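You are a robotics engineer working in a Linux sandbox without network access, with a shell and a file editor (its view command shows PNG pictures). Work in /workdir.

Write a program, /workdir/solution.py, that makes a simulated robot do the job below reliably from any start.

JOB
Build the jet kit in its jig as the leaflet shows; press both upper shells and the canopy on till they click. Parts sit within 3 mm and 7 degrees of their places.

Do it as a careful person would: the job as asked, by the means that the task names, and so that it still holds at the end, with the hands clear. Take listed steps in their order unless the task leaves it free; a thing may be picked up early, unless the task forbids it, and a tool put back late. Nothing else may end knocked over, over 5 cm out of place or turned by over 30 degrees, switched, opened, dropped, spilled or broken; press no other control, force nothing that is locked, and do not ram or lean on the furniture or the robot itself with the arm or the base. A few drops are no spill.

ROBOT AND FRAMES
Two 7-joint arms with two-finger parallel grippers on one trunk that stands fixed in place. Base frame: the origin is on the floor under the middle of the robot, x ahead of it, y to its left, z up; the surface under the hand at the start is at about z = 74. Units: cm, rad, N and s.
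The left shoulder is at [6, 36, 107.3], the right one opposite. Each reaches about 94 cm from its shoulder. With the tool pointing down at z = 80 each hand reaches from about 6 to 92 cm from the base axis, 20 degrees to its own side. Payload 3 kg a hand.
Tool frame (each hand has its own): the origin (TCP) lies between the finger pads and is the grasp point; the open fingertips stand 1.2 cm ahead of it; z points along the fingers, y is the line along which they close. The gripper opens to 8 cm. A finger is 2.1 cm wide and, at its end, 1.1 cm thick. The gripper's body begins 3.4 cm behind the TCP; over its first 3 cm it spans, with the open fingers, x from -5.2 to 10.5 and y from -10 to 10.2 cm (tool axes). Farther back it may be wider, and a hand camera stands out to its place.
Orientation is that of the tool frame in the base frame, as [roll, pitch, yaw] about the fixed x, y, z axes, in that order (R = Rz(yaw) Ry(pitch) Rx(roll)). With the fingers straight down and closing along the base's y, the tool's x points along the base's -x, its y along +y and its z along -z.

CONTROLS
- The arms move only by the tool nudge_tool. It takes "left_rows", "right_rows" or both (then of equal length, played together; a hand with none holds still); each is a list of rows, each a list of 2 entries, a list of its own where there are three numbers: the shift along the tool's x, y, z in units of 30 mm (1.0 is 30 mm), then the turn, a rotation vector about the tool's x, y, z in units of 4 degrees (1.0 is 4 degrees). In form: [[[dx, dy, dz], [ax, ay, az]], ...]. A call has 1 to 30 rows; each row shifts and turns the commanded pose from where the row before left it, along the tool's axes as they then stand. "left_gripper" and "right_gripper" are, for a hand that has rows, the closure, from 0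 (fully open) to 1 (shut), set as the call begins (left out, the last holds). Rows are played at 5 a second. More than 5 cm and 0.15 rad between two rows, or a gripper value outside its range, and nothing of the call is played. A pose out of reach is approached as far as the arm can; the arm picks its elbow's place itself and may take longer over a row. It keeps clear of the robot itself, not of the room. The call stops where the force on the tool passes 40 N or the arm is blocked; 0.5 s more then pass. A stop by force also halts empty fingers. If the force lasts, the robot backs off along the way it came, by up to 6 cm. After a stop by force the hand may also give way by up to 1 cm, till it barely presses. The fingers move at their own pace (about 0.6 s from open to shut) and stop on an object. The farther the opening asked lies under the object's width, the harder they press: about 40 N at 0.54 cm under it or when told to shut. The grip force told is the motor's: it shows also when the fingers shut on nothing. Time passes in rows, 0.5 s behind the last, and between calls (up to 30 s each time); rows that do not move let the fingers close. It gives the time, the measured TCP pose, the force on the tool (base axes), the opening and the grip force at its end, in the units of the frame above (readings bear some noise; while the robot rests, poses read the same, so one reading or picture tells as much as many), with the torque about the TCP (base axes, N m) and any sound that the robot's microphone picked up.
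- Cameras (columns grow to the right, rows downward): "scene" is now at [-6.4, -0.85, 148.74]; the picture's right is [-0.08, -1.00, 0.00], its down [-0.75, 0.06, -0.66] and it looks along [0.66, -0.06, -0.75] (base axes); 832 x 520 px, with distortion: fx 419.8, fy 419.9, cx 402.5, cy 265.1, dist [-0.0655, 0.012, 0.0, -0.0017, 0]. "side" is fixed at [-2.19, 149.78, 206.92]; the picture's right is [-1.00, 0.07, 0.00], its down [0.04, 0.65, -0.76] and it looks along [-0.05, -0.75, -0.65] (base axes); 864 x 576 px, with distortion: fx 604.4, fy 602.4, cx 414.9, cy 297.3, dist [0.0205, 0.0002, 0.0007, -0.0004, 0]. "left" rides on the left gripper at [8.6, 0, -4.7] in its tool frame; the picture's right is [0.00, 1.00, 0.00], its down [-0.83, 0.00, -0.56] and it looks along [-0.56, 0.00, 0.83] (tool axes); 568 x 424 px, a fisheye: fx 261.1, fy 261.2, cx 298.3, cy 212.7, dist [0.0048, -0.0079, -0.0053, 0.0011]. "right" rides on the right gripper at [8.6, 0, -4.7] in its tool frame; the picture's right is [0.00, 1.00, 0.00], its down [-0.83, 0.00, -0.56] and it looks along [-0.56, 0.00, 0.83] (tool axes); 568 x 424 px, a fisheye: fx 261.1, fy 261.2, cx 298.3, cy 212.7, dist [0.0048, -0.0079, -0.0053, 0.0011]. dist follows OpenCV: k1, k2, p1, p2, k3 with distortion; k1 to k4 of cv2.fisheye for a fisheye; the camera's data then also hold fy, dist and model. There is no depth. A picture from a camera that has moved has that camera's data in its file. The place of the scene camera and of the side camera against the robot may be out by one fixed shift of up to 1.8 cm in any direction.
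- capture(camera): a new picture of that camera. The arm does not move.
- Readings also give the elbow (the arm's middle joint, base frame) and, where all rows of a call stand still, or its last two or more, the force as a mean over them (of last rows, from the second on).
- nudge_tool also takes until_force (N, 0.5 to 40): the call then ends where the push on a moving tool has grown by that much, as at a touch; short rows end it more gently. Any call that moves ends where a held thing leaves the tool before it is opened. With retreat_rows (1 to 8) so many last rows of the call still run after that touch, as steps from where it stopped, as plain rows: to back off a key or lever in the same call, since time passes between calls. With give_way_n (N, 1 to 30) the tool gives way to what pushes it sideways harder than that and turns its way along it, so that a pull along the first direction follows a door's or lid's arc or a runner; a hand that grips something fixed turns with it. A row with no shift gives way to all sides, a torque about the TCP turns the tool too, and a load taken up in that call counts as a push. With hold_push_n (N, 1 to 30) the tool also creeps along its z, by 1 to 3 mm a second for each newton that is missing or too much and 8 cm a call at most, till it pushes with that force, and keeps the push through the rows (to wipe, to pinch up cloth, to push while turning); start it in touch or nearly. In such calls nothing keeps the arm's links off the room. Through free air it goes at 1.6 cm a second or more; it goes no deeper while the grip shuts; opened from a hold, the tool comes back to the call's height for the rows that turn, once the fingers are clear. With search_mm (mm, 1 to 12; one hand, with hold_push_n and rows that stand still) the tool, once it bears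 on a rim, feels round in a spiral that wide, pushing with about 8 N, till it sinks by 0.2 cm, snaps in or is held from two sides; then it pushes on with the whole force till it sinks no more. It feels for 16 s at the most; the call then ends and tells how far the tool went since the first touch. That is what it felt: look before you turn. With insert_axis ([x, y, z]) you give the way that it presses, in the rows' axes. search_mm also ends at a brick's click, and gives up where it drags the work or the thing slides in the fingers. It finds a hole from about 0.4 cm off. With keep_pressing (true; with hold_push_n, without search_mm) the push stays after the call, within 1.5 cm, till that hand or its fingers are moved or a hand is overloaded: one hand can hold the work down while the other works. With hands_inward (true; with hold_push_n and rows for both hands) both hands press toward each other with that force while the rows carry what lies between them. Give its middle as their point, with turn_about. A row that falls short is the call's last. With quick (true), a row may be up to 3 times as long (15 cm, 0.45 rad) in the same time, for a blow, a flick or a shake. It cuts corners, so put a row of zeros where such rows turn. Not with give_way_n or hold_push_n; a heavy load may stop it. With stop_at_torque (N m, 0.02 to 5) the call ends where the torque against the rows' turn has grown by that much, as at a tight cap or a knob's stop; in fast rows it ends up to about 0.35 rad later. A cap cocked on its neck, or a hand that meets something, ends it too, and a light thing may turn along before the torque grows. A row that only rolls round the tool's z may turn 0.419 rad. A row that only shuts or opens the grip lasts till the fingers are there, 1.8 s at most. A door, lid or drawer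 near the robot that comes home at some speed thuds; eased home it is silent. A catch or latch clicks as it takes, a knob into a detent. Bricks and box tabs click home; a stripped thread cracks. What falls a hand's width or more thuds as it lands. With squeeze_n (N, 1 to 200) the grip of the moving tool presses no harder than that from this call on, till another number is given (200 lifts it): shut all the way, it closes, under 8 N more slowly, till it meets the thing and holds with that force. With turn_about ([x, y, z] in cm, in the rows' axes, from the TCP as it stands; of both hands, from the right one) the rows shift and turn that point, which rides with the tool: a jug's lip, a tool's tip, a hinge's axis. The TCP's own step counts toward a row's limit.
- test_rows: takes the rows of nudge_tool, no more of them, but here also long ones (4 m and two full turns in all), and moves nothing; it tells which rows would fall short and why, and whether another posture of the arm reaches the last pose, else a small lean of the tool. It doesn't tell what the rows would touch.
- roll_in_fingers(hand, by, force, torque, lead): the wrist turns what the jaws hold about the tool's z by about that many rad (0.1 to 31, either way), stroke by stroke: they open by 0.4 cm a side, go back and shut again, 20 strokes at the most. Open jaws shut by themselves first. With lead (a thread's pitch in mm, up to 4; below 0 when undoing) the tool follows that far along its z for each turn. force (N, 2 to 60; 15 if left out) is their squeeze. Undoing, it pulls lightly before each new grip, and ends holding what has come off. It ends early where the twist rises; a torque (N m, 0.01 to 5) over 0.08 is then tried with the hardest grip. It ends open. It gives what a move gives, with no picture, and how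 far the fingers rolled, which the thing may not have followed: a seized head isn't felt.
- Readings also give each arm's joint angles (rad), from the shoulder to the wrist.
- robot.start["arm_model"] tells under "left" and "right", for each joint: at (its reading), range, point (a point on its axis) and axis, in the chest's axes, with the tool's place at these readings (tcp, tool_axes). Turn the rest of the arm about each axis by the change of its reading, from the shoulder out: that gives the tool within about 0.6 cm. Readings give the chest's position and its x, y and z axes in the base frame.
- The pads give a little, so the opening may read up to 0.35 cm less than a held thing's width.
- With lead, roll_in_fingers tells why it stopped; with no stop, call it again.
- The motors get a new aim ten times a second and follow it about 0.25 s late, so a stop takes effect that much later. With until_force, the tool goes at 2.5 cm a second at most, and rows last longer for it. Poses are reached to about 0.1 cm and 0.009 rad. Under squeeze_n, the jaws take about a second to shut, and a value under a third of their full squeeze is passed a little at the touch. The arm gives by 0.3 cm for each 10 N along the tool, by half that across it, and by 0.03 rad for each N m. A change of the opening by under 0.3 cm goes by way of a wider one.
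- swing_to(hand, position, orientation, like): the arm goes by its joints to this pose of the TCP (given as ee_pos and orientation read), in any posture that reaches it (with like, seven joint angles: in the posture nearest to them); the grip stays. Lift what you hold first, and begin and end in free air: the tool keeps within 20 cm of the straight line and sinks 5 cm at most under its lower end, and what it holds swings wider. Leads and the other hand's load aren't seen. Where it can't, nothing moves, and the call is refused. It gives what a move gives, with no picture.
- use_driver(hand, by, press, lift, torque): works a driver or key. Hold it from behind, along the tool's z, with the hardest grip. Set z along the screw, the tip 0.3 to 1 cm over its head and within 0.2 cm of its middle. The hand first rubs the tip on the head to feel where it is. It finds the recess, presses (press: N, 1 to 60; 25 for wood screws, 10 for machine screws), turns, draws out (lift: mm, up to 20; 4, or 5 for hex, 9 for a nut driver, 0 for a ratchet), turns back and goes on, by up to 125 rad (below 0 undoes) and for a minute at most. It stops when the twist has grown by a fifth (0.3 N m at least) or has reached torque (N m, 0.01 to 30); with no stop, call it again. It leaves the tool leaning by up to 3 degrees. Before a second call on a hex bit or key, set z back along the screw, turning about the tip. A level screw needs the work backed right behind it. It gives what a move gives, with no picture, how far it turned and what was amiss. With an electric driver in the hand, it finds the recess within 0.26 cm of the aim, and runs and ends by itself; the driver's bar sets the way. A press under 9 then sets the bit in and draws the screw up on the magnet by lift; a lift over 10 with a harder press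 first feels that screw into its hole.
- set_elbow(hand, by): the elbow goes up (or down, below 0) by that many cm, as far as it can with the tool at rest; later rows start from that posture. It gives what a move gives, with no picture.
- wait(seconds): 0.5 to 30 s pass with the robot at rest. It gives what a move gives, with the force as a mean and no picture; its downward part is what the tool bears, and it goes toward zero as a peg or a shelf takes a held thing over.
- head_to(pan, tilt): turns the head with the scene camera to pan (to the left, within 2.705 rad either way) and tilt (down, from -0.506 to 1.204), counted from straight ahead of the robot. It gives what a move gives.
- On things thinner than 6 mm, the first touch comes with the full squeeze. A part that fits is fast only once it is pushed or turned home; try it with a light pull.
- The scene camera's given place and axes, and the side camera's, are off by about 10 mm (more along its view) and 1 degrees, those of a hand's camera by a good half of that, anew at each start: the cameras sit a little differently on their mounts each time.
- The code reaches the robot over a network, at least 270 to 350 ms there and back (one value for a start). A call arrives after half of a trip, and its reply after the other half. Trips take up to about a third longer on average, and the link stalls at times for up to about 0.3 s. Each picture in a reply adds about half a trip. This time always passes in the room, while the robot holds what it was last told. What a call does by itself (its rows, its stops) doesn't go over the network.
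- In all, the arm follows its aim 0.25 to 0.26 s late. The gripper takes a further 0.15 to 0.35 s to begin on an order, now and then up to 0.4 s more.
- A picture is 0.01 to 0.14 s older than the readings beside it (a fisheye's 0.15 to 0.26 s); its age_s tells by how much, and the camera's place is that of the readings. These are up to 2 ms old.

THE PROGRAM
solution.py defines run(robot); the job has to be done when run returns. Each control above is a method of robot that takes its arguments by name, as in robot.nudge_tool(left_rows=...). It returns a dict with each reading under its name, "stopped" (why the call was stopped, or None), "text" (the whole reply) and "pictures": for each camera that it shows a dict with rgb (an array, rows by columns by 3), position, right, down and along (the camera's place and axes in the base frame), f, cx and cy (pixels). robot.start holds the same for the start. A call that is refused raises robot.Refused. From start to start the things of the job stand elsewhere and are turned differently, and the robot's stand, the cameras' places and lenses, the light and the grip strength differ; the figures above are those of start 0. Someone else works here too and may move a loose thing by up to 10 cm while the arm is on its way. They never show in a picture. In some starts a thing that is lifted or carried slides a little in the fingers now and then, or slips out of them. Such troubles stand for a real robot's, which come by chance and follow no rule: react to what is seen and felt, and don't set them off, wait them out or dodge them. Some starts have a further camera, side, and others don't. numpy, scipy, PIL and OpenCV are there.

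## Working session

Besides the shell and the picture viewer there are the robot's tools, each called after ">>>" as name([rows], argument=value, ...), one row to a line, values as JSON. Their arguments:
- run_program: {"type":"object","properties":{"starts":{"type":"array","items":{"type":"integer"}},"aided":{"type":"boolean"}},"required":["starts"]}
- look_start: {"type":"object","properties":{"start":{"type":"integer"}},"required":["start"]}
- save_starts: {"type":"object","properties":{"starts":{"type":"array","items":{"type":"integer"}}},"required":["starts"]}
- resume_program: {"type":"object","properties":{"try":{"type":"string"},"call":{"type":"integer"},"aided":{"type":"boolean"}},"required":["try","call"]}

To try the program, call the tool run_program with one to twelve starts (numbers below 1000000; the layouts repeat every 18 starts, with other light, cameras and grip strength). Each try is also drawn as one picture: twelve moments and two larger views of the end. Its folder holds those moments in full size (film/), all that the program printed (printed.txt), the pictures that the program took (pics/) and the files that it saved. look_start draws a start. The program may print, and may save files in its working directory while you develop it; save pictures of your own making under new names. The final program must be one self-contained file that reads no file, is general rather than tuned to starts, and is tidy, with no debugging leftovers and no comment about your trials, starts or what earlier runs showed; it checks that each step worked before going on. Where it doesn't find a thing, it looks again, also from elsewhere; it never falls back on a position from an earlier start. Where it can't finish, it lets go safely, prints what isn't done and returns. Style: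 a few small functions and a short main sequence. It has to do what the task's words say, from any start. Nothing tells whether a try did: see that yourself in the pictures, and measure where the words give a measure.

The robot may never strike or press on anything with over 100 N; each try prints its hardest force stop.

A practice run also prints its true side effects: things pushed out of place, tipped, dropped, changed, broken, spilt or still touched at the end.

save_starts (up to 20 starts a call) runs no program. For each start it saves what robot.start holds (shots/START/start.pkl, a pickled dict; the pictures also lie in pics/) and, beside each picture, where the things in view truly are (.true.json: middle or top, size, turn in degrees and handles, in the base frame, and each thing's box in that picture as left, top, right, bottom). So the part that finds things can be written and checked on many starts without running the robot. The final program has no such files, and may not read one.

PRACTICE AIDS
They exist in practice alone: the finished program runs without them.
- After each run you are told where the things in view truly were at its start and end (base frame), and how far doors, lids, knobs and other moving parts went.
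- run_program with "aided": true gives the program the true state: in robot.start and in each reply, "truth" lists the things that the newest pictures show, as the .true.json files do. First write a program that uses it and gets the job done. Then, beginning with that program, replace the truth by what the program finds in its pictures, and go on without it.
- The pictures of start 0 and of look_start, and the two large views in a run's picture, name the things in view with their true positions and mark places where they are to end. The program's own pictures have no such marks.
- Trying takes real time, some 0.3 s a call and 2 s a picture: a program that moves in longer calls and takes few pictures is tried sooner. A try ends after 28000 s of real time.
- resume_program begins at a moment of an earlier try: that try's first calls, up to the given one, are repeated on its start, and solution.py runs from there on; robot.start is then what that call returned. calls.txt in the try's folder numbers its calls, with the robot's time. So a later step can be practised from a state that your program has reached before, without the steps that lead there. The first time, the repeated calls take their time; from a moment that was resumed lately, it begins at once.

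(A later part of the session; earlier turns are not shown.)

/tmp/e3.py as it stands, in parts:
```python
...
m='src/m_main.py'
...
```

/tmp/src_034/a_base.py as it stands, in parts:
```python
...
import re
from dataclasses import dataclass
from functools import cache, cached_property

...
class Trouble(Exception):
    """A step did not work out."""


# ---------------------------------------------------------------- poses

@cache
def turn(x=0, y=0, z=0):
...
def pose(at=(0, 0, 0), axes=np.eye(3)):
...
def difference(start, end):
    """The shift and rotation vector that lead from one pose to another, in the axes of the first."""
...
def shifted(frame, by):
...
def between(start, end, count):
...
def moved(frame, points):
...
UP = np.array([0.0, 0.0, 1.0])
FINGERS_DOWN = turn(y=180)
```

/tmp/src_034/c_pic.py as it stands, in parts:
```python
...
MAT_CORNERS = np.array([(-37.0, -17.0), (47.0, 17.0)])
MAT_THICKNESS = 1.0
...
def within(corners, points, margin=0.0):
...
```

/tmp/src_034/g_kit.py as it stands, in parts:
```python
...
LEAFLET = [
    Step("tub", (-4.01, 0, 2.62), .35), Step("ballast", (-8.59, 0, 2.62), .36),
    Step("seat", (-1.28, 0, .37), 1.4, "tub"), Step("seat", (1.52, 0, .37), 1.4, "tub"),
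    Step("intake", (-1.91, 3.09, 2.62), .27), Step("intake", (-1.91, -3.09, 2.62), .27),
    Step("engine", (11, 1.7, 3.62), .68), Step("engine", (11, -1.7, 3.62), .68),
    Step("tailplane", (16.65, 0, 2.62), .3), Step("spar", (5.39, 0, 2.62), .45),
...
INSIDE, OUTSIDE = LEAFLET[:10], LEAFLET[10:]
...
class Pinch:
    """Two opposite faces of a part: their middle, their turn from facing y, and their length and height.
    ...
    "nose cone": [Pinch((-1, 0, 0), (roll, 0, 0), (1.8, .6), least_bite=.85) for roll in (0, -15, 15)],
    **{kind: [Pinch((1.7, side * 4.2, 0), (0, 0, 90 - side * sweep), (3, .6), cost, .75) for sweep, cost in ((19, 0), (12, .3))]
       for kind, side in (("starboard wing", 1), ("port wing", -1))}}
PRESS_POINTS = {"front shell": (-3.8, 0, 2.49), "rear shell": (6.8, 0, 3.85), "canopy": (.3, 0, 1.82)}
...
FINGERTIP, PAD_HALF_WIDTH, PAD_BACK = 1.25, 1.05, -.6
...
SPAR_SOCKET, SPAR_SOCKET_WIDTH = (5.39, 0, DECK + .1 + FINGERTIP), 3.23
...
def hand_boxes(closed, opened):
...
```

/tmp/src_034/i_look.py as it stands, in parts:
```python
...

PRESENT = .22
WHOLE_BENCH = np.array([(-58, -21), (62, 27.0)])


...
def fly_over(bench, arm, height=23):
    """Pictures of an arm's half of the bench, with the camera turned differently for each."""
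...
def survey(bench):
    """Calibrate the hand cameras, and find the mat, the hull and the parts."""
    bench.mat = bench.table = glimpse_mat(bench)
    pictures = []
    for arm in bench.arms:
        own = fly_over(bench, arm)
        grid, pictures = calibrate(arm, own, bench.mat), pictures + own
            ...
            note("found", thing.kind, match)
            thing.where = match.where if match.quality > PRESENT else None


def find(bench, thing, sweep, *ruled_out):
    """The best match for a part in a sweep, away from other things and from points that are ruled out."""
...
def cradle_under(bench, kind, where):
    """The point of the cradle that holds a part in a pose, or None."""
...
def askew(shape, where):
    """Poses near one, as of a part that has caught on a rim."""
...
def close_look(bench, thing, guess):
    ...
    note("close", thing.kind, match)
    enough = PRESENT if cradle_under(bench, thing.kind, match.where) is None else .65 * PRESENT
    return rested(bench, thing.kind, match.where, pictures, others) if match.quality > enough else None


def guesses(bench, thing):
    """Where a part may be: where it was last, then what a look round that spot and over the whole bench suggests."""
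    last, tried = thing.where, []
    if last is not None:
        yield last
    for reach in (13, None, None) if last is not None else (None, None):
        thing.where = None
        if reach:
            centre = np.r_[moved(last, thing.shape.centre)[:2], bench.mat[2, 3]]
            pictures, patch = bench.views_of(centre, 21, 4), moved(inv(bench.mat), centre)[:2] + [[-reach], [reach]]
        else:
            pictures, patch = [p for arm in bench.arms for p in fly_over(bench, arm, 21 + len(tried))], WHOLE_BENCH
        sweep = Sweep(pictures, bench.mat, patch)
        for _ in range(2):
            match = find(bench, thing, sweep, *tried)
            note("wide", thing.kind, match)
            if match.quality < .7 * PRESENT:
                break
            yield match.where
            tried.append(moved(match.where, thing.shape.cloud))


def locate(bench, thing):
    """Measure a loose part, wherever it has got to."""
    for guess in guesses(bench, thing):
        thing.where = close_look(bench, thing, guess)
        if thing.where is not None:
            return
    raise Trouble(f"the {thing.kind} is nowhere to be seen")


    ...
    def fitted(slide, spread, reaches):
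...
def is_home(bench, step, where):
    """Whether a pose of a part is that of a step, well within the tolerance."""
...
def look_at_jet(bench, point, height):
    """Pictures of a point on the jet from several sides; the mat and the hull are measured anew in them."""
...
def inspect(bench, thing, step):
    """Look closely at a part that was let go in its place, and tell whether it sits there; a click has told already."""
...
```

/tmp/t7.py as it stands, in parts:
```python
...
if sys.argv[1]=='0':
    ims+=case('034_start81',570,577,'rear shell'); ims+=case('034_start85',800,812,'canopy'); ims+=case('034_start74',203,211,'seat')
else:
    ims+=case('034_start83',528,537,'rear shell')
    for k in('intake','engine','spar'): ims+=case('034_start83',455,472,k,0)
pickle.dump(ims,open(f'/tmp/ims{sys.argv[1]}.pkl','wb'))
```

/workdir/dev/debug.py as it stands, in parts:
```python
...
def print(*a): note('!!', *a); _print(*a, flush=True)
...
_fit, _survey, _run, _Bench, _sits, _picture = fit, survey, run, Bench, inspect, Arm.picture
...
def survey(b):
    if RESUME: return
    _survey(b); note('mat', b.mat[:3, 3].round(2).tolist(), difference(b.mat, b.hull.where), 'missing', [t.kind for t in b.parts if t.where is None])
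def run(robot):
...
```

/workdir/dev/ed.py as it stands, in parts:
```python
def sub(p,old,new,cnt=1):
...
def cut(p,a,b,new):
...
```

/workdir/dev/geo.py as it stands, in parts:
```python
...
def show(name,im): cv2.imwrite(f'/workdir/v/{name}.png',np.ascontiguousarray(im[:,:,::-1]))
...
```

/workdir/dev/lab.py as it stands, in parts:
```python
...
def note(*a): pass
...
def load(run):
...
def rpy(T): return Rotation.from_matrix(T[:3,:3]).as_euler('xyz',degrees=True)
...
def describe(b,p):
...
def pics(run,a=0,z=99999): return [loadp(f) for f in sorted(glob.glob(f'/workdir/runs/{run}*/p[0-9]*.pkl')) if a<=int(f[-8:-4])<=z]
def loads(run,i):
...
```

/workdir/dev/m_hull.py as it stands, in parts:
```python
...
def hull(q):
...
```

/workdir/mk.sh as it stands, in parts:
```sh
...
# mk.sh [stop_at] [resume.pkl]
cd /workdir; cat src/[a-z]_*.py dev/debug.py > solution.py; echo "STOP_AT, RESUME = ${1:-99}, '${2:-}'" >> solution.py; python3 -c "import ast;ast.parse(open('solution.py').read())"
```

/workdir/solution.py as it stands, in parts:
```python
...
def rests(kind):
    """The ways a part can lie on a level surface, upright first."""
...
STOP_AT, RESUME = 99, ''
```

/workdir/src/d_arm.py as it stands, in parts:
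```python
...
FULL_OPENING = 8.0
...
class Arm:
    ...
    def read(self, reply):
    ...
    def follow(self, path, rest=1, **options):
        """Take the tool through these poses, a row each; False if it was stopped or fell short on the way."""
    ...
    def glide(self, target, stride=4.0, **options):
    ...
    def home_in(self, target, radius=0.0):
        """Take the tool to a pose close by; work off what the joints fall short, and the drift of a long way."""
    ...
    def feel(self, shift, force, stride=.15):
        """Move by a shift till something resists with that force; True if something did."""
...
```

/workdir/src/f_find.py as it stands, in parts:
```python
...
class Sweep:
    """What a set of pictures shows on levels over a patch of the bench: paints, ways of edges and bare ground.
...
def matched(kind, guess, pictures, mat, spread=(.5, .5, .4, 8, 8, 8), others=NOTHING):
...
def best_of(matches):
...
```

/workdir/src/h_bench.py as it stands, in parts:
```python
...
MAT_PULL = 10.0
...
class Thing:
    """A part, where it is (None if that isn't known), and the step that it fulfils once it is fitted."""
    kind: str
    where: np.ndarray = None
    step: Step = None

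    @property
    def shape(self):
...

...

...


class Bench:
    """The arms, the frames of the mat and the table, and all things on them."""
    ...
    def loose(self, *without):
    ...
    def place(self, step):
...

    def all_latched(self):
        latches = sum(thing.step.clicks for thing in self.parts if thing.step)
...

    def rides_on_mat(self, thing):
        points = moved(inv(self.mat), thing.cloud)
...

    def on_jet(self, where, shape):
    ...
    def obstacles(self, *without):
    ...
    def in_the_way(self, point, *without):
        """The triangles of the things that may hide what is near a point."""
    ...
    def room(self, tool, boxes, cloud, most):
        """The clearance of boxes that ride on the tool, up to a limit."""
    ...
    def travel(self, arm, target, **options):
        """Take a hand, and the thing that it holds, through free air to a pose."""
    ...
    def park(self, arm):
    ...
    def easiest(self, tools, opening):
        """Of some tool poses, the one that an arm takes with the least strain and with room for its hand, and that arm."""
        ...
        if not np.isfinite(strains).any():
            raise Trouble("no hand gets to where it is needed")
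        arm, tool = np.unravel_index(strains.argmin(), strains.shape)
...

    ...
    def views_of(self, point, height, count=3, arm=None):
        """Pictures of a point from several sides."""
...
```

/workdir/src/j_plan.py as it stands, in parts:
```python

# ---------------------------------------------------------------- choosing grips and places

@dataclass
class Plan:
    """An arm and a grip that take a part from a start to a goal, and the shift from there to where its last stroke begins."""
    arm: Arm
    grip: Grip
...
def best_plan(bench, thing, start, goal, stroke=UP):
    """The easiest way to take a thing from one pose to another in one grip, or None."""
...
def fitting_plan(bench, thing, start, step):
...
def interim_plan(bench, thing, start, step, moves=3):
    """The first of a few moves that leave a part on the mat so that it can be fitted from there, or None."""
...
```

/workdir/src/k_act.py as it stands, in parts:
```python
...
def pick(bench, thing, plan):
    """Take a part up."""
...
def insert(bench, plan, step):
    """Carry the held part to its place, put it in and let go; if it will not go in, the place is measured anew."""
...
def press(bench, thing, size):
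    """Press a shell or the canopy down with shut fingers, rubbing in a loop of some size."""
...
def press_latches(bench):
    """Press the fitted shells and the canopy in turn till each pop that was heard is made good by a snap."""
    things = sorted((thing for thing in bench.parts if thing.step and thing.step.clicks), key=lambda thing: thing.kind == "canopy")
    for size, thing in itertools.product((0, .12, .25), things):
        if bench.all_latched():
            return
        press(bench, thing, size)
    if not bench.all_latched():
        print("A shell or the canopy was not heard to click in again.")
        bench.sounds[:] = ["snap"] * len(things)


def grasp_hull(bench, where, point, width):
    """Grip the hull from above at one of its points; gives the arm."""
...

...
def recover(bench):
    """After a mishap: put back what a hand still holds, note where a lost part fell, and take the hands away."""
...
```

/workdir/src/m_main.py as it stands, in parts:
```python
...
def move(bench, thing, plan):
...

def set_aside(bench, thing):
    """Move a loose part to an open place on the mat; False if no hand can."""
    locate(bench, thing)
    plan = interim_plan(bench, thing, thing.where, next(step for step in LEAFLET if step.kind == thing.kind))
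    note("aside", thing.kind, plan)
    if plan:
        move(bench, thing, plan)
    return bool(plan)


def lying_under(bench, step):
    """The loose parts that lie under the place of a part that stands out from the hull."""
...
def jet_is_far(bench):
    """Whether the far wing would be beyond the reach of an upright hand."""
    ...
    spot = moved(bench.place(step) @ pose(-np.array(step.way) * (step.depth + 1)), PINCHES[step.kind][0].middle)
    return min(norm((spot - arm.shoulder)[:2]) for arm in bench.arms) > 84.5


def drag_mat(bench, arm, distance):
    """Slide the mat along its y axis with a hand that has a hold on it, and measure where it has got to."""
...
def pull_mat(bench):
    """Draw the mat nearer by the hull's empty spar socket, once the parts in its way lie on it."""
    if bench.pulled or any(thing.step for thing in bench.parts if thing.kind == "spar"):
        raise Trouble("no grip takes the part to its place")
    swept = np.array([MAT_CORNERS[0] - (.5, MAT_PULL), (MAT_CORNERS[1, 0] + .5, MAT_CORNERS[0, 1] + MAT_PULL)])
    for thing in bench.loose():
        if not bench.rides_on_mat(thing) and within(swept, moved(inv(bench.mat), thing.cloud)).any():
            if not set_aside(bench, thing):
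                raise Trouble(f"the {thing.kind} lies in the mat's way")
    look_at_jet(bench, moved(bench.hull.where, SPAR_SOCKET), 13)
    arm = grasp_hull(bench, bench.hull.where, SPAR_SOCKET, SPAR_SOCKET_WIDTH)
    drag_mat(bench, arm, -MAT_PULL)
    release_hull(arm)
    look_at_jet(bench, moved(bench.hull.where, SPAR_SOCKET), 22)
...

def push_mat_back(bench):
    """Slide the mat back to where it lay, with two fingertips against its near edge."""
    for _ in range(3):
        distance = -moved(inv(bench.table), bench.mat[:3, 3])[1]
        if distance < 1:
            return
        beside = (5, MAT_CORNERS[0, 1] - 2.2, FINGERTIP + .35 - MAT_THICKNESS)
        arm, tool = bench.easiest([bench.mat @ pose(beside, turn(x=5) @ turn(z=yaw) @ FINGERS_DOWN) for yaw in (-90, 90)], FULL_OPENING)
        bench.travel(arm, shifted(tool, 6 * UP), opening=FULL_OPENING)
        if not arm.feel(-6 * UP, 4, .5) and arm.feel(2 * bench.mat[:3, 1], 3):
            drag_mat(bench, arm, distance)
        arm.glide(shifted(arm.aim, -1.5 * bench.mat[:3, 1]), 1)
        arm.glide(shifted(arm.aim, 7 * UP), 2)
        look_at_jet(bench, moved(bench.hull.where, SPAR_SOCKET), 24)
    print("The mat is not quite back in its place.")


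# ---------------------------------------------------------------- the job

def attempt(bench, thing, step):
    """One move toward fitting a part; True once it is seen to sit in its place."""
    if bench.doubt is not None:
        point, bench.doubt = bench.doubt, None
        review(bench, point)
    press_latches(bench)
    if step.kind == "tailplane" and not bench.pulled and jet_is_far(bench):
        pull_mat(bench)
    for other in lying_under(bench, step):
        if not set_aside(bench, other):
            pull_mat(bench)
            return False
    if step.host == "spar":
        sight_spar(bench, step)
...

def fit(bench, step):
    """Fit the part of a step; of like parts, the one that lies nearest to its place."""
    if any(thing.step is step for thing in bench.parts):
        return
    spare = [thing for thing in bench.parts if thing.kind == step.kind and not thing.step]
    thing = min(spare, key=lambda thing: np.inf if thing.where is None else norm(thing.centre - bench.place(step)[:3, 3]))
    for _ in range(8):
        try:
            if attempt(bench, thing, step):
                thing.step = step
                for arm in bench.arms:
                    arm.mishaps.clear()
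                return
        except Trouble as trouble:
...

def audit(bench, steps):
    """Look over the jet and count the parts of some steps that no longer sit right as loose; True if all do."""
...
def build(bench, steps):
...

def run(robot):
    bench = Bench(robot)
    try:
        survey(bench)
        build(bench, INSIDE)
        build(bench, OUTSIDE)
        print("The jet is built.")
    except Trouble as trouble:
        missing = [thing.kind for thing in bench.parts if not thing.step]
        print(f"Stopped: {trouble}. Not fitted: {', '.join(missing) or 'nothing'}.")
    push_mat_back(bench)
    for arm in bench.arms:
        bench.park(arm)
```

```bash
cd /workdir; sed -i "s/case('034_start85',800,812/case('034_start85',799,806/; s/case('034_start74',203,211/case('034_start74',205,212/; s/case('034_start83',455,472,k,0)/case('034_start83',457,471,k,0,(4,0))/" /tmp/t7.py
(OMP_NUM_THREADS=1 python3 /tmp/t7.py 0 > /tmp/o1.txt 2>&1 & OMP_NUM_THREADS=1 python3 /tmp/t7.py 1 > /tmp/o2.txt 2>&1; wait); cat /tmp/o1.txt /tmp/o2.txt; cat > /tmp/v2.py <<'E'
exec(open('/workdir/dev/lab.py').read())
ims=sum((pickle.load(open(f'/tmp/ims{i}.pkl','rb')) for i in (0,1)),[])
while len(ims)%4: ims.append(0*ims[0])
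show('a',np.vstack([np.hstack(ims[i:i+4]) for i in range(0,len(ims),4)]))
E
OMP_NUM_THREADS=1 python3 /tmp/v2.py
```

```text
034_start81 rear shell 4 rise 0 q0.21 [-11.7 -12.8   2.1] [ -5.  -4. -56.] ref None 10s
034_start81 rear shell 4 rise 6 q0.39 [-12.7 -11.    2.5] [158.  -3. -56.] ref None 52s
034_start85 canopy 4 rise 0 q0.41 [-0.8 13.   0.9] [178.  -4. 156.] ref None 4s
034_start85 canopy 4 rise 6 q0.26 [ 3.6 -0.2  6.9] [-7.  1.  0.] ref None 17s
034_start74 seat 4 rise 0 q0.06 [7.1 6.6 0.9] [ 84.  -2. 105.] ref None 3s
034_start74 seat 4 rise 6 q0.16 [ 8.6 -9.7  2.2] [-4. 14. 89.] ref None 17s
034_start83 rear shell 4 rise 0 q0.29 [-2.5 11.6  2. ] [ -2.   1. 154.] ref 12.4 8s
034_start83 rear shell 4 rise 6 q0.49 [-2.5 11.7  3.3] [ 10.   5. 154.] ref 12.5 55s
034_start83 intake 6 rise 0 q0.09 [0.1 7.3 2.5] [-13.  86. 177.] ref 7.8 8s
034_start83 intake 6 rise 6 q0.58 [-2.2  3.   3.8] [-2. -0.  0.] ref 0.1 26s
034_start83 engine 6 rise 0 q0.05 [-4.   6.8  3.5] [-55.  89. 102.] ref 20.0 8s
034_start83 engine 6 rise 6 q0.48 [11.   1.8  3.7] [ 1. -1.  0.] ref 0.1 27s
034_start83 spar 6 rise 0 q0.05 [5.  7.  2.2] [-153.  -81.  -33.] ref 8.2 5s
034_start83 spar 6 rise 6 q0.64 [5.4 0.1 3.6] [-0. -1.  0.] ref 0.1 61s
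```

View /workdir/v/a.png

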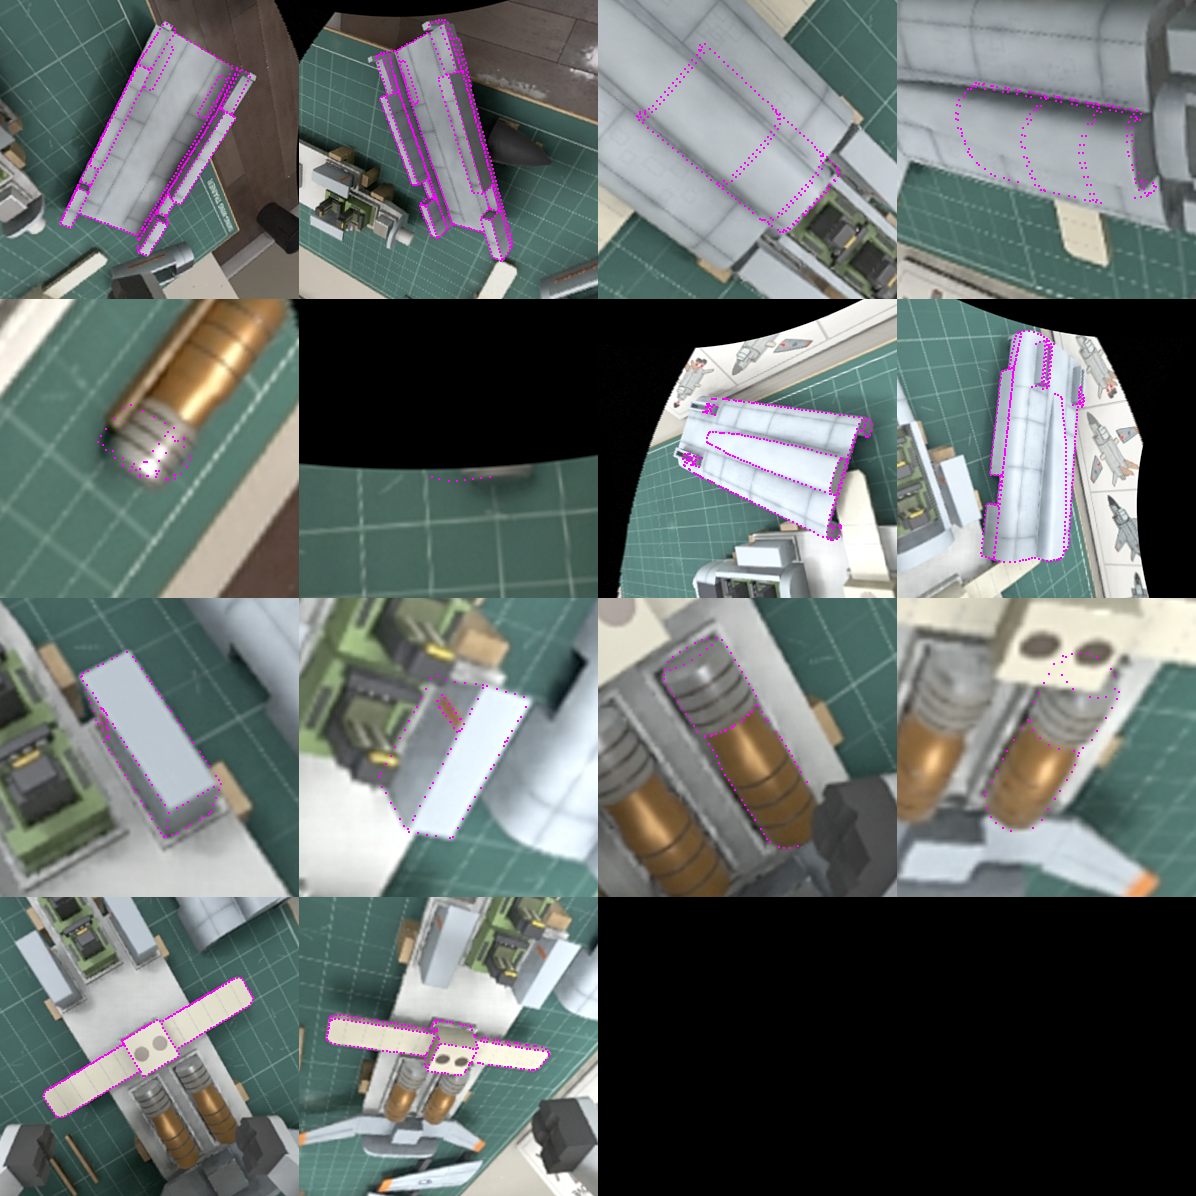

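```bash
cd /workdir; cat > /tmp/t8.py <<'E'
exec(open('/workdir/dev/lab.py').read())
for run in sys.argv[1:]:
    P=pics(run); o=run+':'
    for i,st in enumerate(LEAFLET):
        if not i: continue
        n=pickle.load(open(glob.glob(f'/workdir/runs/{run}*/s{i:02d}.pkl')[0],'rb'))['calls']; b=loads(run,i); Q=[p for p in P if p.n<=n][-3:]
        t=next(t for t in b.parts if t.kind==st.kind and not t.step); w=b.place(st); c=moved(w,t.shape.centre)
        ms=[matched(st.kind,g,Q,b.mat,others=b.in_the_way(c,t)) for g in [w]+askew(t.shape,w)]; m=best_of(ms)
        o+=f' {st.kind[:6]} {ms[0].quality:.2f}/{m.quality:.2f}'+('H' if is_home(b,st,m.where) else '')
    print(o,flush=True)
E
(OMP_NUM_THREADS=1 python3 /tmp/t8.py 034_start73 034_start77 > /tmp/o1.txt 2>&1 & OMP_NUM_THREADS=1 python3 /tmp/t8.py 034_start83 034_start86 > /tmp/o2.txt 2>&1; wait); cat /tmp/o1.txt /tmp/o2.txt; grep -h '^[0-9]* sits' runs/034*/notes.txt | sed 's/^[0-9]* sits //; s/ q/|/; s/ q.*//' | sort | awk -F'|' '{if(!($1 in a))a[$1]=$2; b[$1]=$2}END{for(k in a)printf "%s %s-%s; ",k,a[k],b[k]}'
```

```text
034_start73: ballas 0.30/0.31 seat 0.05/0.08 seat 0.03/0.08 intake 0.03/0.03 intake 0.10/0.11 engine 0.10/0.11 engine 0.10/0.10 tailpl 0.05/0.07 spar 0.05/0.08 front  0.00/0.00H rear s 0.00/0.00H fin 0.00/0.00H fin 0.00/0.00 canopy 0.18/0.28 nozzle 0.00/0.00H nozzle 0.04/0.07 nose c 0.00/0.00H starbo 0.00/0.01 port w 0.00/0.01
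034_start77: ballas 0.24/0.29 seat 0.05/0.08 seat 0.04/0.09 intake 0.09/0.13 intake 0.09/0.10 engine 0.10/0.12 engine 0.12/0.12 tailpl 0.08/0.12 spar 0.04/0.07 front  0.00/0.00H rear s 0.06/0.08 fin 0.00/0.00 fin 0.00/0.01 canopy 0.20/0.26 nozzle 0.04/0.24 nozzle 0.03/0.08 nose c 0.00/0.00H starbo 0.00/0.02 port w 0.00/0.00
034_start83: ballas 0.33/0.33H seat 0.05/0.08 seat 0.04/0.08 intake 0.10/0.14 intake 0.02/0.04 engine 0.10/0.12 engine 0.12/0.12 tailpl 0.07/0.08 spar 0.04/0.07 front  0.20/0.21H rear s 0.00/0.00H fin 0.00/0.00 fin 0.00/0.00 canopy 0.27/0.31 nozzle 0.04/0.24 nozzle 0.03/0.08 nose c 0.00/0.00H starbo 0.00/0.01 port w 0.01/0.01
034_start86: ballas 0.18/0.24 seat 0.03/0.06 seat 0.03/0.06 intake 0.05/0.06 intake 0.04/0.04 engine 0.17/0.22 engine 0.11/0.11 tailpl 0.07/0.11 spar 0.04/0.06 front  0.00/0.00H rear s 0.07/0.07H fin 0.00/0.00 fin 0.00/0.00 canopy 0.19/0.21 nozzle 0.05/0.25 nozzle 0.03/0.07 nose c 0.00/0.00H starbo 0.00/0.00H port w 0.01/0.01
ballast 0.37-0.64; tub 0.36-0.56; tailplane 0.57-0.68; front shell 0.44-0.60; seat 0.34-0.57; nose cone 0.46-0.62; spar 0.40-0.66; starboard wing 0.68-0.84; rear shell 0.34-0.51; canopy 0.56-0.67; fin 0.19-0.48; nozzle 0.32-0.55; port wing 0.77-0.87; intake 0.47-0.63; engine 0.37-0.55; 
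```

```bash
cd /workdir; cat > /tmp/e4.py <<'E'
exec(open('/workdir/dev/ed.py').read())
l='src/i_look.py'
cut(l,'def guesses(bench, thing):','def locate(','''def guesses(bench, thing):
    """Where a part may be: where it was last, on the ground near there, in its place, on other things, or anywhere."""
    def found_in(sweep):
        for _ in range(2):
            match = find(bench, thing, sweep, *tried)
            note("wide", thing.kind, sweep.rise, match)
            if match.quality < .7 * PRESENT:
                return
            yield match.where
            tried.append(moved(match.where, thing.shape.cloud))

    last, tried = thing.where, []
    if last is not None:
        yield last
        centre = np.r_[moved(last, thing.shape.centre)[:2], bench.mat[2, 3]]
        pictures, patch = bench.views_of(centre, 21, 4), moved(inv(bench.mat), centre)[:2] + [[-13], [13]]
        yield from found_in(Sweep(pictures, bench.mat, patch))
        free = [bench.place(step) for step in LEAFLET if step.kind == thing.kind and not bench.is_done(step)]
        yield from (place for place in free if norm((place[:3, 3] - centre)[:2]) < 10)
        yield from found_in(Sweep(pictures, bench.mat, patch, rise=6))
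    for height in (21, 25):
        yield from found_in(Sweep([p for arm in bench.arms for p in fly_over(bench, arm, height)], bench.mat, WHOLE_BENCH))


''')
sub(l,'''PRESENT = .22
''','''PRESENT = .22
PRESENT_ON_JET = {"ballast": .35, "canopy": .38, "front shell": .3, "engine": .28, "nozzle": .28}
''')
sub(l,'''    enough = PRESENT if cradle_under(bench, thing.kind, match.where) is None else .65 * PRESENT
''','''    enough = PRESENT_ON_JET.get(thing.kind, PRESENT) if bench.on_jet(match.where, thing.shape) else PRESENT
    enough *= 1 if cradle_under(bench, thing.kind, match.where) is None else .65
''')
h='src/h_bench.py'
sub(h,'''    def all_latched(self):''','''    def is_done(self, step):
        return any(thing.step is step for thing in self.parts)

    def all_latched(self):''')
m='src/m_main.py'
sub(m,'''    if any(thing.step is step for thing in bench.parts):
        return
''','''    if bench.is_done(step):
        return
''')
E
python3 /tmp/e4.py; cat > /tmp/t9.py <<'E'
exec(open('/workdir/dev/lab.py').read())
for i in (0,4,10,14):
    b=loads('034_start85',i); t=next(t for t in b.parts if t.kind=='canopy'); w=inv(b.mat)@t.where
    p=best_plan(b,t,t.where,t.where); print(i,w[:3,3],rpy(w),p and describe(b,p))
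E
OMP_NUM_THREADS=1 python3 /tmp/t9.py
```

```text
0 [-8.29  8.28 -0.07] [-5.18 -1.7  -0.98] l w3.1 c1.3 lean7/7
4 [-8.38  8.29 -0.07] [-5.18 -1.7  -0.94] l w3.1 c1.5 lean7/7
10 [-8.35  8.29 -0.07] [-5.18 -1.7  -1.  ] l w3.1 c1.5 lean7/7
14 [-8.37  8.27 -0.07] [-5.18 -1.7  -0.97] l w3.1 c1.5 lean7/7
```

```bash
cd /workdir; cat > /tmp/t9.py <<'E'
exec(open('/workdir/dev/lab.py').read())
for i in (0,4,10,14):
    b=loads('034_start85',i); t=next(t for t in b.parts if t.kind=='canopy'); t.where=b.mat@pose((-8.4,8.3,0),turn(z=-1))
    p=best_plan(b,t,t.where,t.where); q=fitting_plan(b,t,t.where,LEAFLET[14]); print(i,p and (describe(b,p),p.grip.tool[:3,3],p.cost),q and (describe(b,q),q.grip.tool[:3,3],q.cost))
E
OMP_NUM_THREADS=1 python3 /tmp/t9.py
```

```text
0 ('r w3.1 c1.1 lean12/12', array([ 0.54, -0.  ,  1.82]), np.float64(1.743061096256827)) ('r w3.2 c1.1 lean6/6', array([0.9 , 0.  , 1.65]), np.float64(1.4109984180966881))
4 ('r w3.1 c2.0 lean6/6', array([-0.56, -0.  ,  2.05]), np.float64(4.575406444931821)) ('r w3.1 c2.0 lean6/6', array([-0.56, -0.  ,  2.05]), np.float64(2.8653550251543813))
10 ('r w3.1 c1.5 lean6/6', array([-0.07, -0.  ,  2.  ]), np.float64(3.634136508311215)) ('r w3.1 c1.5 lean6/6', array([-0.07, -0.  ,  2.  ]), np.float64(2.2330353317539298))
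14 ('l w3.1 c2.6 lean36/36', array([-1.21, -0.  ,  1.92]), np.float64(6.170230683173372)) ('l w3.1 c2.6 lean36/36', array([-1.21, -0.  ,  1.92]), np.float64(5.346627907457288))
```

```bash
cd /workdir; cat > /tmp/e5.py <<'E'
exec(open('/workdir/dev/ed.py').read())
j='src/j_plan.py'
open('/workdir/'+j,'a').write('''

def shoves(bench, thing):
    """Ways to push a part toward open ground, or to tip one up that lies on its side, with tool poses to begin at."""
    cloud, points, on_side = bench.obstacles(thing), thing.cloud, abs(thing.where[2, 2]) < .5
    others, tall = KDTree(cloud), KDTree(cloud[cloud[:, 2] > bench.mat[2, 3] + 4])
    low, high = points[:, 2].min() + .2, max(points[:, 2].min() + .2, points[:, 2].max() - .8)
    ways = [way for way in (turn(z=heading)[:, 0] for heading in range(0, 360, 20))
            if all(others.query(points + far * way)[0].min() > .08 * far for far in range(1, SHOVE + 1))]
    ways.sort(key=lambda way: 30 * on_side * way @ thing.where[:3, 2] - min(tall.query(thing.centre + SHOVE * way)[0], 12))
    for way, level in itertools.product(ways, (high,) if on_side else (low, high)):
        offsets = points - thing.centre
        behind = (offsets[np.abs(offsets @ np.cross(UP, way)) < 1.9] @ way).min() - PAD_HALF_WIDTH - .6
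        at, heading = np.r_[(thing.centre + behind * way)[:2], level + FINGERTIP], np.degrees(np.arctan2(way[1], way[0]))
        tools = [pose(at, turn(z=heading + yaw) @ FINGERS_DOWN) for yaw in (0, 180)]
        yield way, [tool for tool in tools if bench.room(shifted(tool, SHOVE * way), hand_boxes(0, 0), cloud, .3) > .1]
''')
sub(j,'''# ---------------------------------------------------------------- choosing grips and places

''','''# ---------------------------------------------------------------- choosing grips and places

SHOVE = 5


''')
m='src/m_main.py'
sub(m,'''def set_aside(bench, thing):
    """Move a loose part to an open place on the mat; False if no hand can."""
    locate(bench, thing)
    plan = interim_plan(bench, thing, thing.where, next(step for step in LEAFLET if step.kind == thing.kind))
    note("aside", thing.kind, plan)
    if plan:
        move(bench, thing, plan)
    return bool(plan)
''','''def shove(bench, thing):
    """Push a part that no grip can take with the shut fingers."""
    for way, tools in shoves(bench, thing):
        with suppress(NoRoom):
            arm, tool = bench.easiest(tools, 0)
            note("shove", thing.kind, way, moved(inv(bench.mat), tool[:3, 3]))
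            bench.travel(arm, shifted(tool, 4 * UP), opening=0)
            arm.home_in(shifted(tool, 3 * UP))
            if not arm.feel(-3 * UP, 3, .3):
                arm.feel(SHOVE * way, 5, .3)
            thing.where = shifted(thing.where, way * max(0, (arm.tool - tool)[:3, 3] @ way - .6))
            return arm.follow(between(arm.aim, shifted(arm.aim, 4 * UP - way), 4))
    raise Trouble(f"no hand can get at the {thing.kind}")


def shift(bench, thing, step):
    """Do something for a part that cannot be fitted from where it lies; True if it was laid in an open place."""
    plan = interim_plan(bench, thing, thing.where, step)
    note("via", thing.kind, plan)
    if plan:
        move(bench, thing, plan)
    elif can_pull(bench) and max(reach_to(bench, thing.centre), reach_to(bench, bench.place(step)[:3, 3])) > 72:
        pull_mat(bench)
    else:
        shove(bench, thing)
    return bool(plan)


def set_aside(bench, thing):
    locate(bench, thing)
    return shift(bench, thing, next(step for step in LEAFLET if step.kind == thing.kind))
''')
sub(m,'''    return min(norm((spot - arm.shoulder)[:2]) for arm in bench.arms) > 84.5
''','''    return reach_to(bench, spot) > 84.5


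def reach_to(bench, point):
    return min(norm((point - arm.shoulder)[:2]) for arm in bench.arms)


def can_pull(bench):
    return not bench.pulled and not any(thing.step for thing in bench.parts if thing.kind == "spar")
''')
cut(m,'''    if bench.pulled or any(thing.step''','''    look_at_jet(bench, moved(bench.hull.where, SPAR_SOCKET), 13)''','''    swept = np.array([MAT_CORNERS[0] - (.5, MAT_PULL), (MAT_CORNERS[1, 0] + .5, MAT_CORNERS[0, 1] + MAT_PULL)])
    for thing in bench.loose():
        if not bench.rides_on_mat(thing) and within(swept, moved(inv(bench.mat), thing.cloud)).any():
            locate(bench, thing)
            plan = interim_plan(bench, thing, thing.where, next(step for step in LEAFLET if step.kind == thing.kind))
            if not plan:
                raise Trouble(f"the {thing.kind} lies in the mat's way")
            move(bench, thing, plan)
''')
sub(m,'''    if step.kind == "tailplane" and not bench.pulled and jet_is_far(bench):
        pull_mat(bench)
    for other in lying_under(bench, step):
        if not set_aside(bench, other):
            pull_mat(bench)
            return False
''','''    if step.kind == "tailplane" and can_pull(bench) and jet_is_far(bench):
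        pull_mat(bench)
    if not all(set_aside(bench, other) for other in lying_under(bench, step)):
        return False
''')
cut(m,'''    if plan:
        note("plan", plan)''','def fit(','''    if not plan:
        shift(bench, thing, step)
        return False
    note("plan", plan)
    pick(bench, thing, plan)
    insert(bench, plan, step)
    return inspect(bench, thing, step)


''')
h='src/h_bench.py'
sub(h,'''            raise Trouble("no hand gets to where it is needed")''','''            raise NoRoom("no hand gets to where it is needed")''')
a='src/a_base.py'
sub(a,'''    """A step did not work out."""
''','''    """A step did not work out."""


class NoRoom(Trouble):
    """No hand can take any of the poses that would do."""
''')
sub(a,'''from dataclasses import dataclass
''','''from contextlib import suppress
from dataclasses import dataclass
''')
g='src/g_kit.py'
sub(g,'''    **{kind: [Pinch((1.7, side * 4.2, 0), (0, 0, 90 - side * sweep), (3, .6), cost, .75) for sweep, cost in ((19, 0), (12, .3))]
''','''    **{kind: [Pinch((1.7, side * 4.2, 0), (0, 0, 90 - side * sweep), (3, .6), cost, bite)
              for sweep, cost, bite in ((19, 0, .75), (12, .3, .75), (19, 3, .52))]
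''')
E
python3 /tmp/e5.py; sed -n 1,75p src/m_main.py >/dev/null; grep -n "pull_mat\|dragged" runs/034*/notes.txt | head -20; grep -h -B3 'gap hull' runs/0{27,33,34}*/[np]*.txt | grep -E 'via|aside' | head
```

```text
runs/034_start73/notes.txt:141:380 dragged [0.07 -9.79 -0.13|-0.4 -0.5 -0.1] (6.4 0.1 0.4)
runs/034_start73/notes.txt:392:1017 dragged [5.56 -0.08 0.58|0.1 -0.7 0.3] (-3.6 1.2 -0.6)
runs/034_start73/notes.txt:393:1029 dragged [3.70 -0.06 0.50|0.2 -0.3 0.1] (-7.8 -0.1 -0.4)
runs/034_start81/notes.txt:142:374 dragged [0.18 9.75 -0.15|0.3 -0.0 0.2] (4.5 1.9 -1.6)
runs/034_start81/notes.txt:270:854 dragged [5.76 -0.02 0.57|-0.1 -0.1 -0.5] (-1.4 -1.4 1.2)
runs/034_start81/notes.txt:271:866 dragged [3.57 -0.04 0.36|-0.1 -0.3 -0.2] (-6.5 -0.1 -0.2)
runs/034_start86/notes.txt:166:431 dragged [0.12 -9.65 -0.11|-0.3 0.4 0.4] (6.9 -0.5 -0.9)
runs/034_start86/notes.txt:471:1107 dragged [8.82 0.09 0.81|0.0 -0.3 0.2] (-6.7 0.1 -0.7)
```

```bash
cd /workdir; cat > /tmp/e6.py <<'E'
exec(open('/workdir/dev/ed.py').read())
m='src/m_main.py'
cut(m,'def push_mat_back(bench):','# ------','''def push_mat_back(bench):
    """Slide the mat toward where it lay, with two fingertips against its near edge; True if it is there already."""
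    distance = -moved(inv(bench.table), bench.mat[:3, 3])[1]
    if distance < 1:
        return True
    beside = (5, MAT_CORNERS[0, 1] - 2.2, FINGERTIP + .35 - MAT_THICKNESS)
    arm, tool = bench.easiest([bench.mat @ pose(beside, turn(x=5) @ turn(z=yaw) @ FINGERS_DOWN) for yaw in (-90, 90)], FULL_OPENING)
    bench.travel(arm, shifted(tool, 6 * UP), opening=FULL_OPENING)
    if not arm.feel(-6 * UP, 4, .5) and arm.feel(2 * bench.mat[:3, 1], 3):
        drag_mat(bench, arm, distance)
    arm.glide(shifted(arm.aim, -1.5 * bench.mat[:3, 1]), 1)
    arm.glide(shifted(arm.aim, 7 * UP), 2)
    look_at_jet(bench, moved(bench.hull.where, SPAR_SOCKET), 24)
    return False


''')
sub(m,'''def attempt(bench, thing, step):''','''def persist(bench, tries, action, *arguments):
    """Repeat an action till it reports success, and recover from each mishap; False if it never does."""
    for _ in range(tries):
        try:
            if action(bench, *arguments):
                return True
        except (Trouble, ValueError, bench.robot.Refused) as trouble:
            print(f"Trying again, as {trouble}.")
            recover(bench)
    return False


def attempt(bench, thing, step):''')
cut(m,'''    for _ in range(8):
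        try:
            if attempt''','def audit','''    if not persist(bench, 10, attempt, thing, step):
        raise Trouble(f"the {step.kind} could not be fitted")
    thing.step = step
    for arm in bench.arms:
        arm.mishaps.clear()


''')
sub(m,'''    if bench.doubt is not None:
        point''','''    if thing.searches > 2:
        return False
    if bench.doubt is not None:
        point''')
sub(m,'''        press_latches(bench)
        if audit(bench, steps):''','''        if not persist(bench, 3, press_latches):
            print("A shell or the canopy was not heard to click in again.")
        if audit(bench, steps):''')
cut(m,'def run(robot):',None,'''def run(robot):
    bench = Bench(robot)
    try:
        if not persist(bench, 3, survey):
            raise Trouble("the bench could not be made out")
        build(bench, INSIDE)
        build(bench, OUTSIDE)
        print("The jet is built.")
    except Trouble as trouble:
        missing = [thing.kind for thing in bench.parts if not thing.step]
        print(f"Stopped, as {trouble}. Not fitted: {', '.join(missing) or 'nothing'}.")
    with suppress(Trouble):
        if not persist(bench, 5, push_mat_back):
            print("The mat is not quite back in its place.")
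        for arm in bench.arms:
            bench.park(arm)
''')
k='src/k_act.py'
cut(k,'''    for size, thing in itertools.product((0, .12, .25), things):''','def grasp_hull','''    for size, thing in itertools.product((0, .12, .25), things):
        if bench.all_latched():
            return True
        press(bench, thing, size)
    return bench.all_latched()


''')
sub(m,'''    press_latches(bench)
    if step.kind''','''    if not press_latches(bench):
        print("A shell or the canopy was not heard to click in again.")
        bench.sounds.append("snap")
    if step.kind''')
l='src/i_look.py'
sub(l,'''    """Calibrate the hand cameras, and find the mat, the hull and the parts."""''','''    """Calibrate the hand cameras, and find the mat, the hull and the parts; True once that is done."""''')
sub(l,'''    for arm in bench.arms:
        own = fly_over(bench, arm)''','''    for arm in bench.arms:
        arm.mount = arm.given_mount
        own = fly_over(bench, arm)''')
sub(l,'''            thing.where = match.where if match.quality > PRESENT else None
''','''            thing.where = match.where if match.quality > PRESENT else None
    return True
''')
sub(l,'''        if thing.where is not None:
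            return
    raise''','''        if thing.where is not None:
            return
    thing.searches += 1
    raise''')
h='src/h_bench.py'
sub(h,'''    """A part, where it is (None if that isn't known), and the step that it fulfils once it is fitted."""
    kind: str
    where: np.ndarray = None
    step: Step = None
''','''    """A part, where it is (None if that isn't known), the step that it fulfils, and how often it was sought in vain."""
    kind: str
    where: np.ndarray = None
    step: Step = None
    searches: int = 0
''')
E
python3 /tmp/e6.py; sed -n '/the job$/,$p' src/m_main.py
```

```text
# ---------------------------------------------------------------- the job

def persist(bench, tries, action, *arguments):
    """Repeat an action till it reports success, and recover from each mishap; False if it never does."""
    for _ in range(tries):
        try:
            if action(bench, *arguments):
                return True
        except (Trouble, ValueError, bench.robot.Refused) as trouble:
            print(f"Trying again, as {trouble}.")
            recover(bench)
    return False


def attempt(bench, thing, step):
    """One move toward fitting a part; True once it is seen to sit in its place."""
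    if thing.searches > 2:
        return False
    if bench.doubt is not None:
        point, bench.doubt = bench.doubt, None
        review(bench, point)
    if not press_latches(bench):
        print("A shell or the canopy was not heard to click in again.")
        bench.sounds.append("snap")
    if step.kind == "tailplane" and can_pull(bench) and jet_is_far(bench):
        pull_mat(bench)
    if not all(set_aside(bench, other) for other in lying_under(bench, step)):
        return False
    if step.host == "spar":
        sight_spar(bench, step)
    locate(bench, thing)
    if is_home(bench, step, thing.where):
        return True
    plan = fitting_plan(bench, thing, thing.where, step)
    if not plan:
        shift(bench, thing, step)
        return False
    note("plan", plan)
    pick(bench, thing, plan)
    insert(bench, plan, step)
    return inspect(bench, thing, step)


def fit(bench, step):
    """Fit the part of a step; of like parts, the one that lies nearest to its place."""
    if bench.is_done(step):
        return
    spare = [thing for thing in bench.parts if thing.kind == step.kind and not thing.step]
    thing = min(spare, key=lambda thing: np.inf if thing.where is None else norm(thing.centre - bench.place(step)[:3, 3]))
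    if not persist(bench, 10, attempt, thing, step):
        raise Trouble(f"the {step.kind} could not be fitted")
    thing.step = step
    for arm in bench.arms:
        arm.mishaps.clear()


def audit(bench, steps):
    """Look over the jet and count the parts of some steps that no longer sit right as loose; True if all do."""
    pictures = [picture for x in (-6, 13) for picture in look_at_jet(bench, moved(bench.hull.where, (x, 0, 4)), 16)]
    shaken = [thing for thing in bench.parts
              if thing.step in steps and not thing.step.clicks and not seen_home(bench, thing, thing.step, pictures)]
    for thing in shaken:
        print(f"The {thing.kind} needs a closer look.")
        thing.step = None
    return not shaken


def build(bench, steps):
    for _ in range(2):
        for step in steps:
            fit(bench, step)
        if not persist(bench, 3, press_latches):
            print("A shell or the canopy was not heard to click in again.")
        if audit(bench, steps):
            return
    for step in steps:
        fit(bench, step)


def run(robot):
    bench = Bench(robot)
    try:
        if not persist(bench, 3, survey):
            raise Trouble("the bench could not be made out")
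        build(bench, INSIDE)
        build(bench, OUTSIDE)
        print("The jet is built.")
    except Trouble as trouble:
        missing = [thing.kind for thing in bench.parts if not thing.step]
        print(f"Stopped, as {trouble}. Not fitted: {', '.join(missing) or 'nothing'}.")
    with suppress(Trouble):
        if not persist(bench, 5, push_mat_back):
            print("The mat is not quite back in its place.")
        for arm in bench.arms:
            bench.park(arm)
```

```bash
cd /workdir; cat > /tmp/e7.py <<'E'
exec(open('/workdir/dev/ed.py').read())
m='src/m_main.py'; k='src/k_act.py'; l='src/i_look.py'; h='src/h_bench.py'; a='src/a_base.py'
sub(m,'''    if thing.searches > 2:
        return False
''','')
sub(m,'''    if not press_latches(bench):
        print("A shell or the canopy was not heard to click in again.")
        bench.sounds.append("snap")
''','''    press_latches(bench)
''')
sub(m,'''        if not persist(bench, 3, press_latches):
            print("A shell or the canopy was not heard to click in again.")
''','''        persist(bench, 3, press_latches)
''')
sub(m,'''        except (Trouble, ValueError''','''        except Lost:
            raise
        except (Trouble, ValueError''')
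cut(k,'''    for size, thing in itertools.product((0, .12, .25), things):''','def grasp_hull','''    for size, thing in itertools.product((0, .12, .25), things):
        if not bench.unlatched():
            return True
        press(bench, thing, size)
    if bench.unlatched():
        print("A shell or the canopy was not heard to click in again.")
        bench.sounds += ["snap"] * bench.unlatched()
    return True


''')
cut(h,'    def all_latched(self):','    def rides_on_mat','''    def unlatched(self):
        """How many of the fitted parts that should click are not latched, going by the snaps and pops heard."""
        latches = sum(thing.step.clicks for thing in self.parts if thing.step)
        return max(0, latches - self.sounds.count("snap") + self.sounds.count("pop"))

''')
sub(h,'''    """A part, where it is (None if that isn't known), the step that it fulfils, and how often it was sought in vain."""''','''    """A part, where it is (None if that isn't known), and the step that it fulfils once it is fitted."""''')
sub(h,'''    searches: int = 0
''','')
sub(l,'''    thing.searches += 1
    raise Trouble(''','''    raise Lost(''')
sub(l,'''                locate(bench, thing)


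def take_imprint''','''                with suppress(Lost):
                    locate(bench, thing)


def take_imprint''')
sub(a,'''class NoRoom''','''class Lost(Trouble):
    """A part was sought everywhere in vain."""


class NoRoom''')
d='dev/debug.py'
sub(d,'''    if RESUME: return
    _survey(b); note('mat', b.mat[:3, 3].round(2).tolist(), difference(b.mat, b.hull.where), 'missing', [t.kind for t in b.parts if t.where is None])''','''    if RESUME: return True
    _survey(b); note('mat', b.mat[:3, 3].round(2).tolist(), difference(b.mat, b.hull.where), 'missing', [t.kind for t in b.parts if t.where is None]); return True
_recover = recover
def recover(b):
    import traceback, sys
    if not isinstance(sys.exception(), Trouble): note('EXC', traceback.format_exc()[-900:])
    _recover(b)''')
E
python3 /tmp/e7.py; cat mk.sh; ./mk.sh; python3 -m pyflakes solution.py 2>&1 | head; cat > /tmp/t9.py <<'E'
exec(open('/workdir/dev/lab.py').read())
b=loads('034_start85',14); t=next(t for t in b.parts if t.kind=='canopy'); t.where=b.mat@pose((-8.4,8.3,0),turn(z=-1)); t0=time.time()
for way,tools in shoves(b,t):
    try: a,T=b.easiest(tools,0); print(b.mat[:3,:3].T@way,moved(inv(b.mat),T[:3,3]),a.side,time.time()-t0); break
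    except NoRoom: print('no',b.mat[:3,:3].T@way,len(tools))
b=loads('034_start83',10); t=next(t for t in b.parts if t.kind=='front shell'); t.where=b.mat@pose((-24,-2,0),turn(z=20))@rests('front shell')[1]
for way,tools in shoves(b,t):
    try: a,T=b.easiest(tools,0); print(way@t.where[:3,2],moved(inv(b.mat),T[:3,3]),a.side,time.time()-t0); break
    except NoRoom: print('no',b.mat[:3,:3].T@way,len(tools))
for run in ('034_start73','034_start77','034_start81','034_start86','034_start83'):
    b=loads(run,9); t=next(t for t in b.parts if t.kind=='rear shell'); b8=loads(run,8); t.where=b.mat@inv(b8.mat)@next(t for t in b8.parts if t.kind=='rear shell').where
    next(x for x in b.parts if x.kind=='tailplane').where=None; t0=time.time()
    p=interim_plan(b,t,t.where,LEAFLET[11]); t.where=p.goal; q=fitting_plan(b,t,t.where,LEAFLET[11])
    print(run,describe(b,p),p.grip.tool[:3,3],moved(inv(b.mat),t.centre),rpy(inv(b.mat)@p.goal)[2],describe(b,q),[x.kind for s in LEAFLET[8:10] for x in lying_under(b,s)],time.time()-t0)
E
cat src/m_main.py >/dev/null; OMP_NUM_THREADS=1 python3 /tmp/t9.py;  OMP_NUM_THREADS=1 timeout 300 python3 /tmp/t3.py 034_start83 'starboard wing' 'port wing' 'nose cone'
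```

```text
#!/bin/bash
# mk.sh [stop_at] [resume.pkl]
cd /workdir; cat src/[a-z]_*.py dev/debug.py > solution.py; echo "STOP_AT, RESUME = ${1:-99}, '${2:-}'" >> solution.py; python3 -c "import ast;ast.parse(open('solution.py').read())"
python3.13: No module named pyflakes
no [-0.34  0.94  0.  ] 1
[-0.34  0.94  0.  ] [-7.01  4.49  2.27] left 0.3815128803253174
-0.9999268670174345 [-25.3    1.79   4.33] left 1.5453927516937256
034_start73 l w2.3 c0.8 lean6/6 [5.71 0.   4.25] [-7.  12.   2.1] -0.06877731925142318 l w2.3 c0.7 lean0/0 [] 3.143369674682617
034_start77 l w2.3 c0.7 lean0/0 [ 5.8  -0.    4.15] [-8.  12.   2.1] -0.09919300691530811 l w2.3 c0.7 lean0/0 [] 2.329038619995117
nose cone rest0 up[0. 0. 1.]: F F F 5s
nose cone rest1 up[-1.  0.  0.]: 0F F F 15s
starboard wing rest0 up[0. 0. 1.]: 0F 0F 0F 139sTraceback (most recent call last):
  File "/tmp/t9.py", line 13, in <module>
    p=interim_plan(b,t,t.where,LEAFLET[11]); t.where=p.goal; q=fitting_plan(b,t,t.where,LEAFLET[11])
                                                     ^^^^^^
AttributeError: 'NoneType' object has no attribute 'goal'
```

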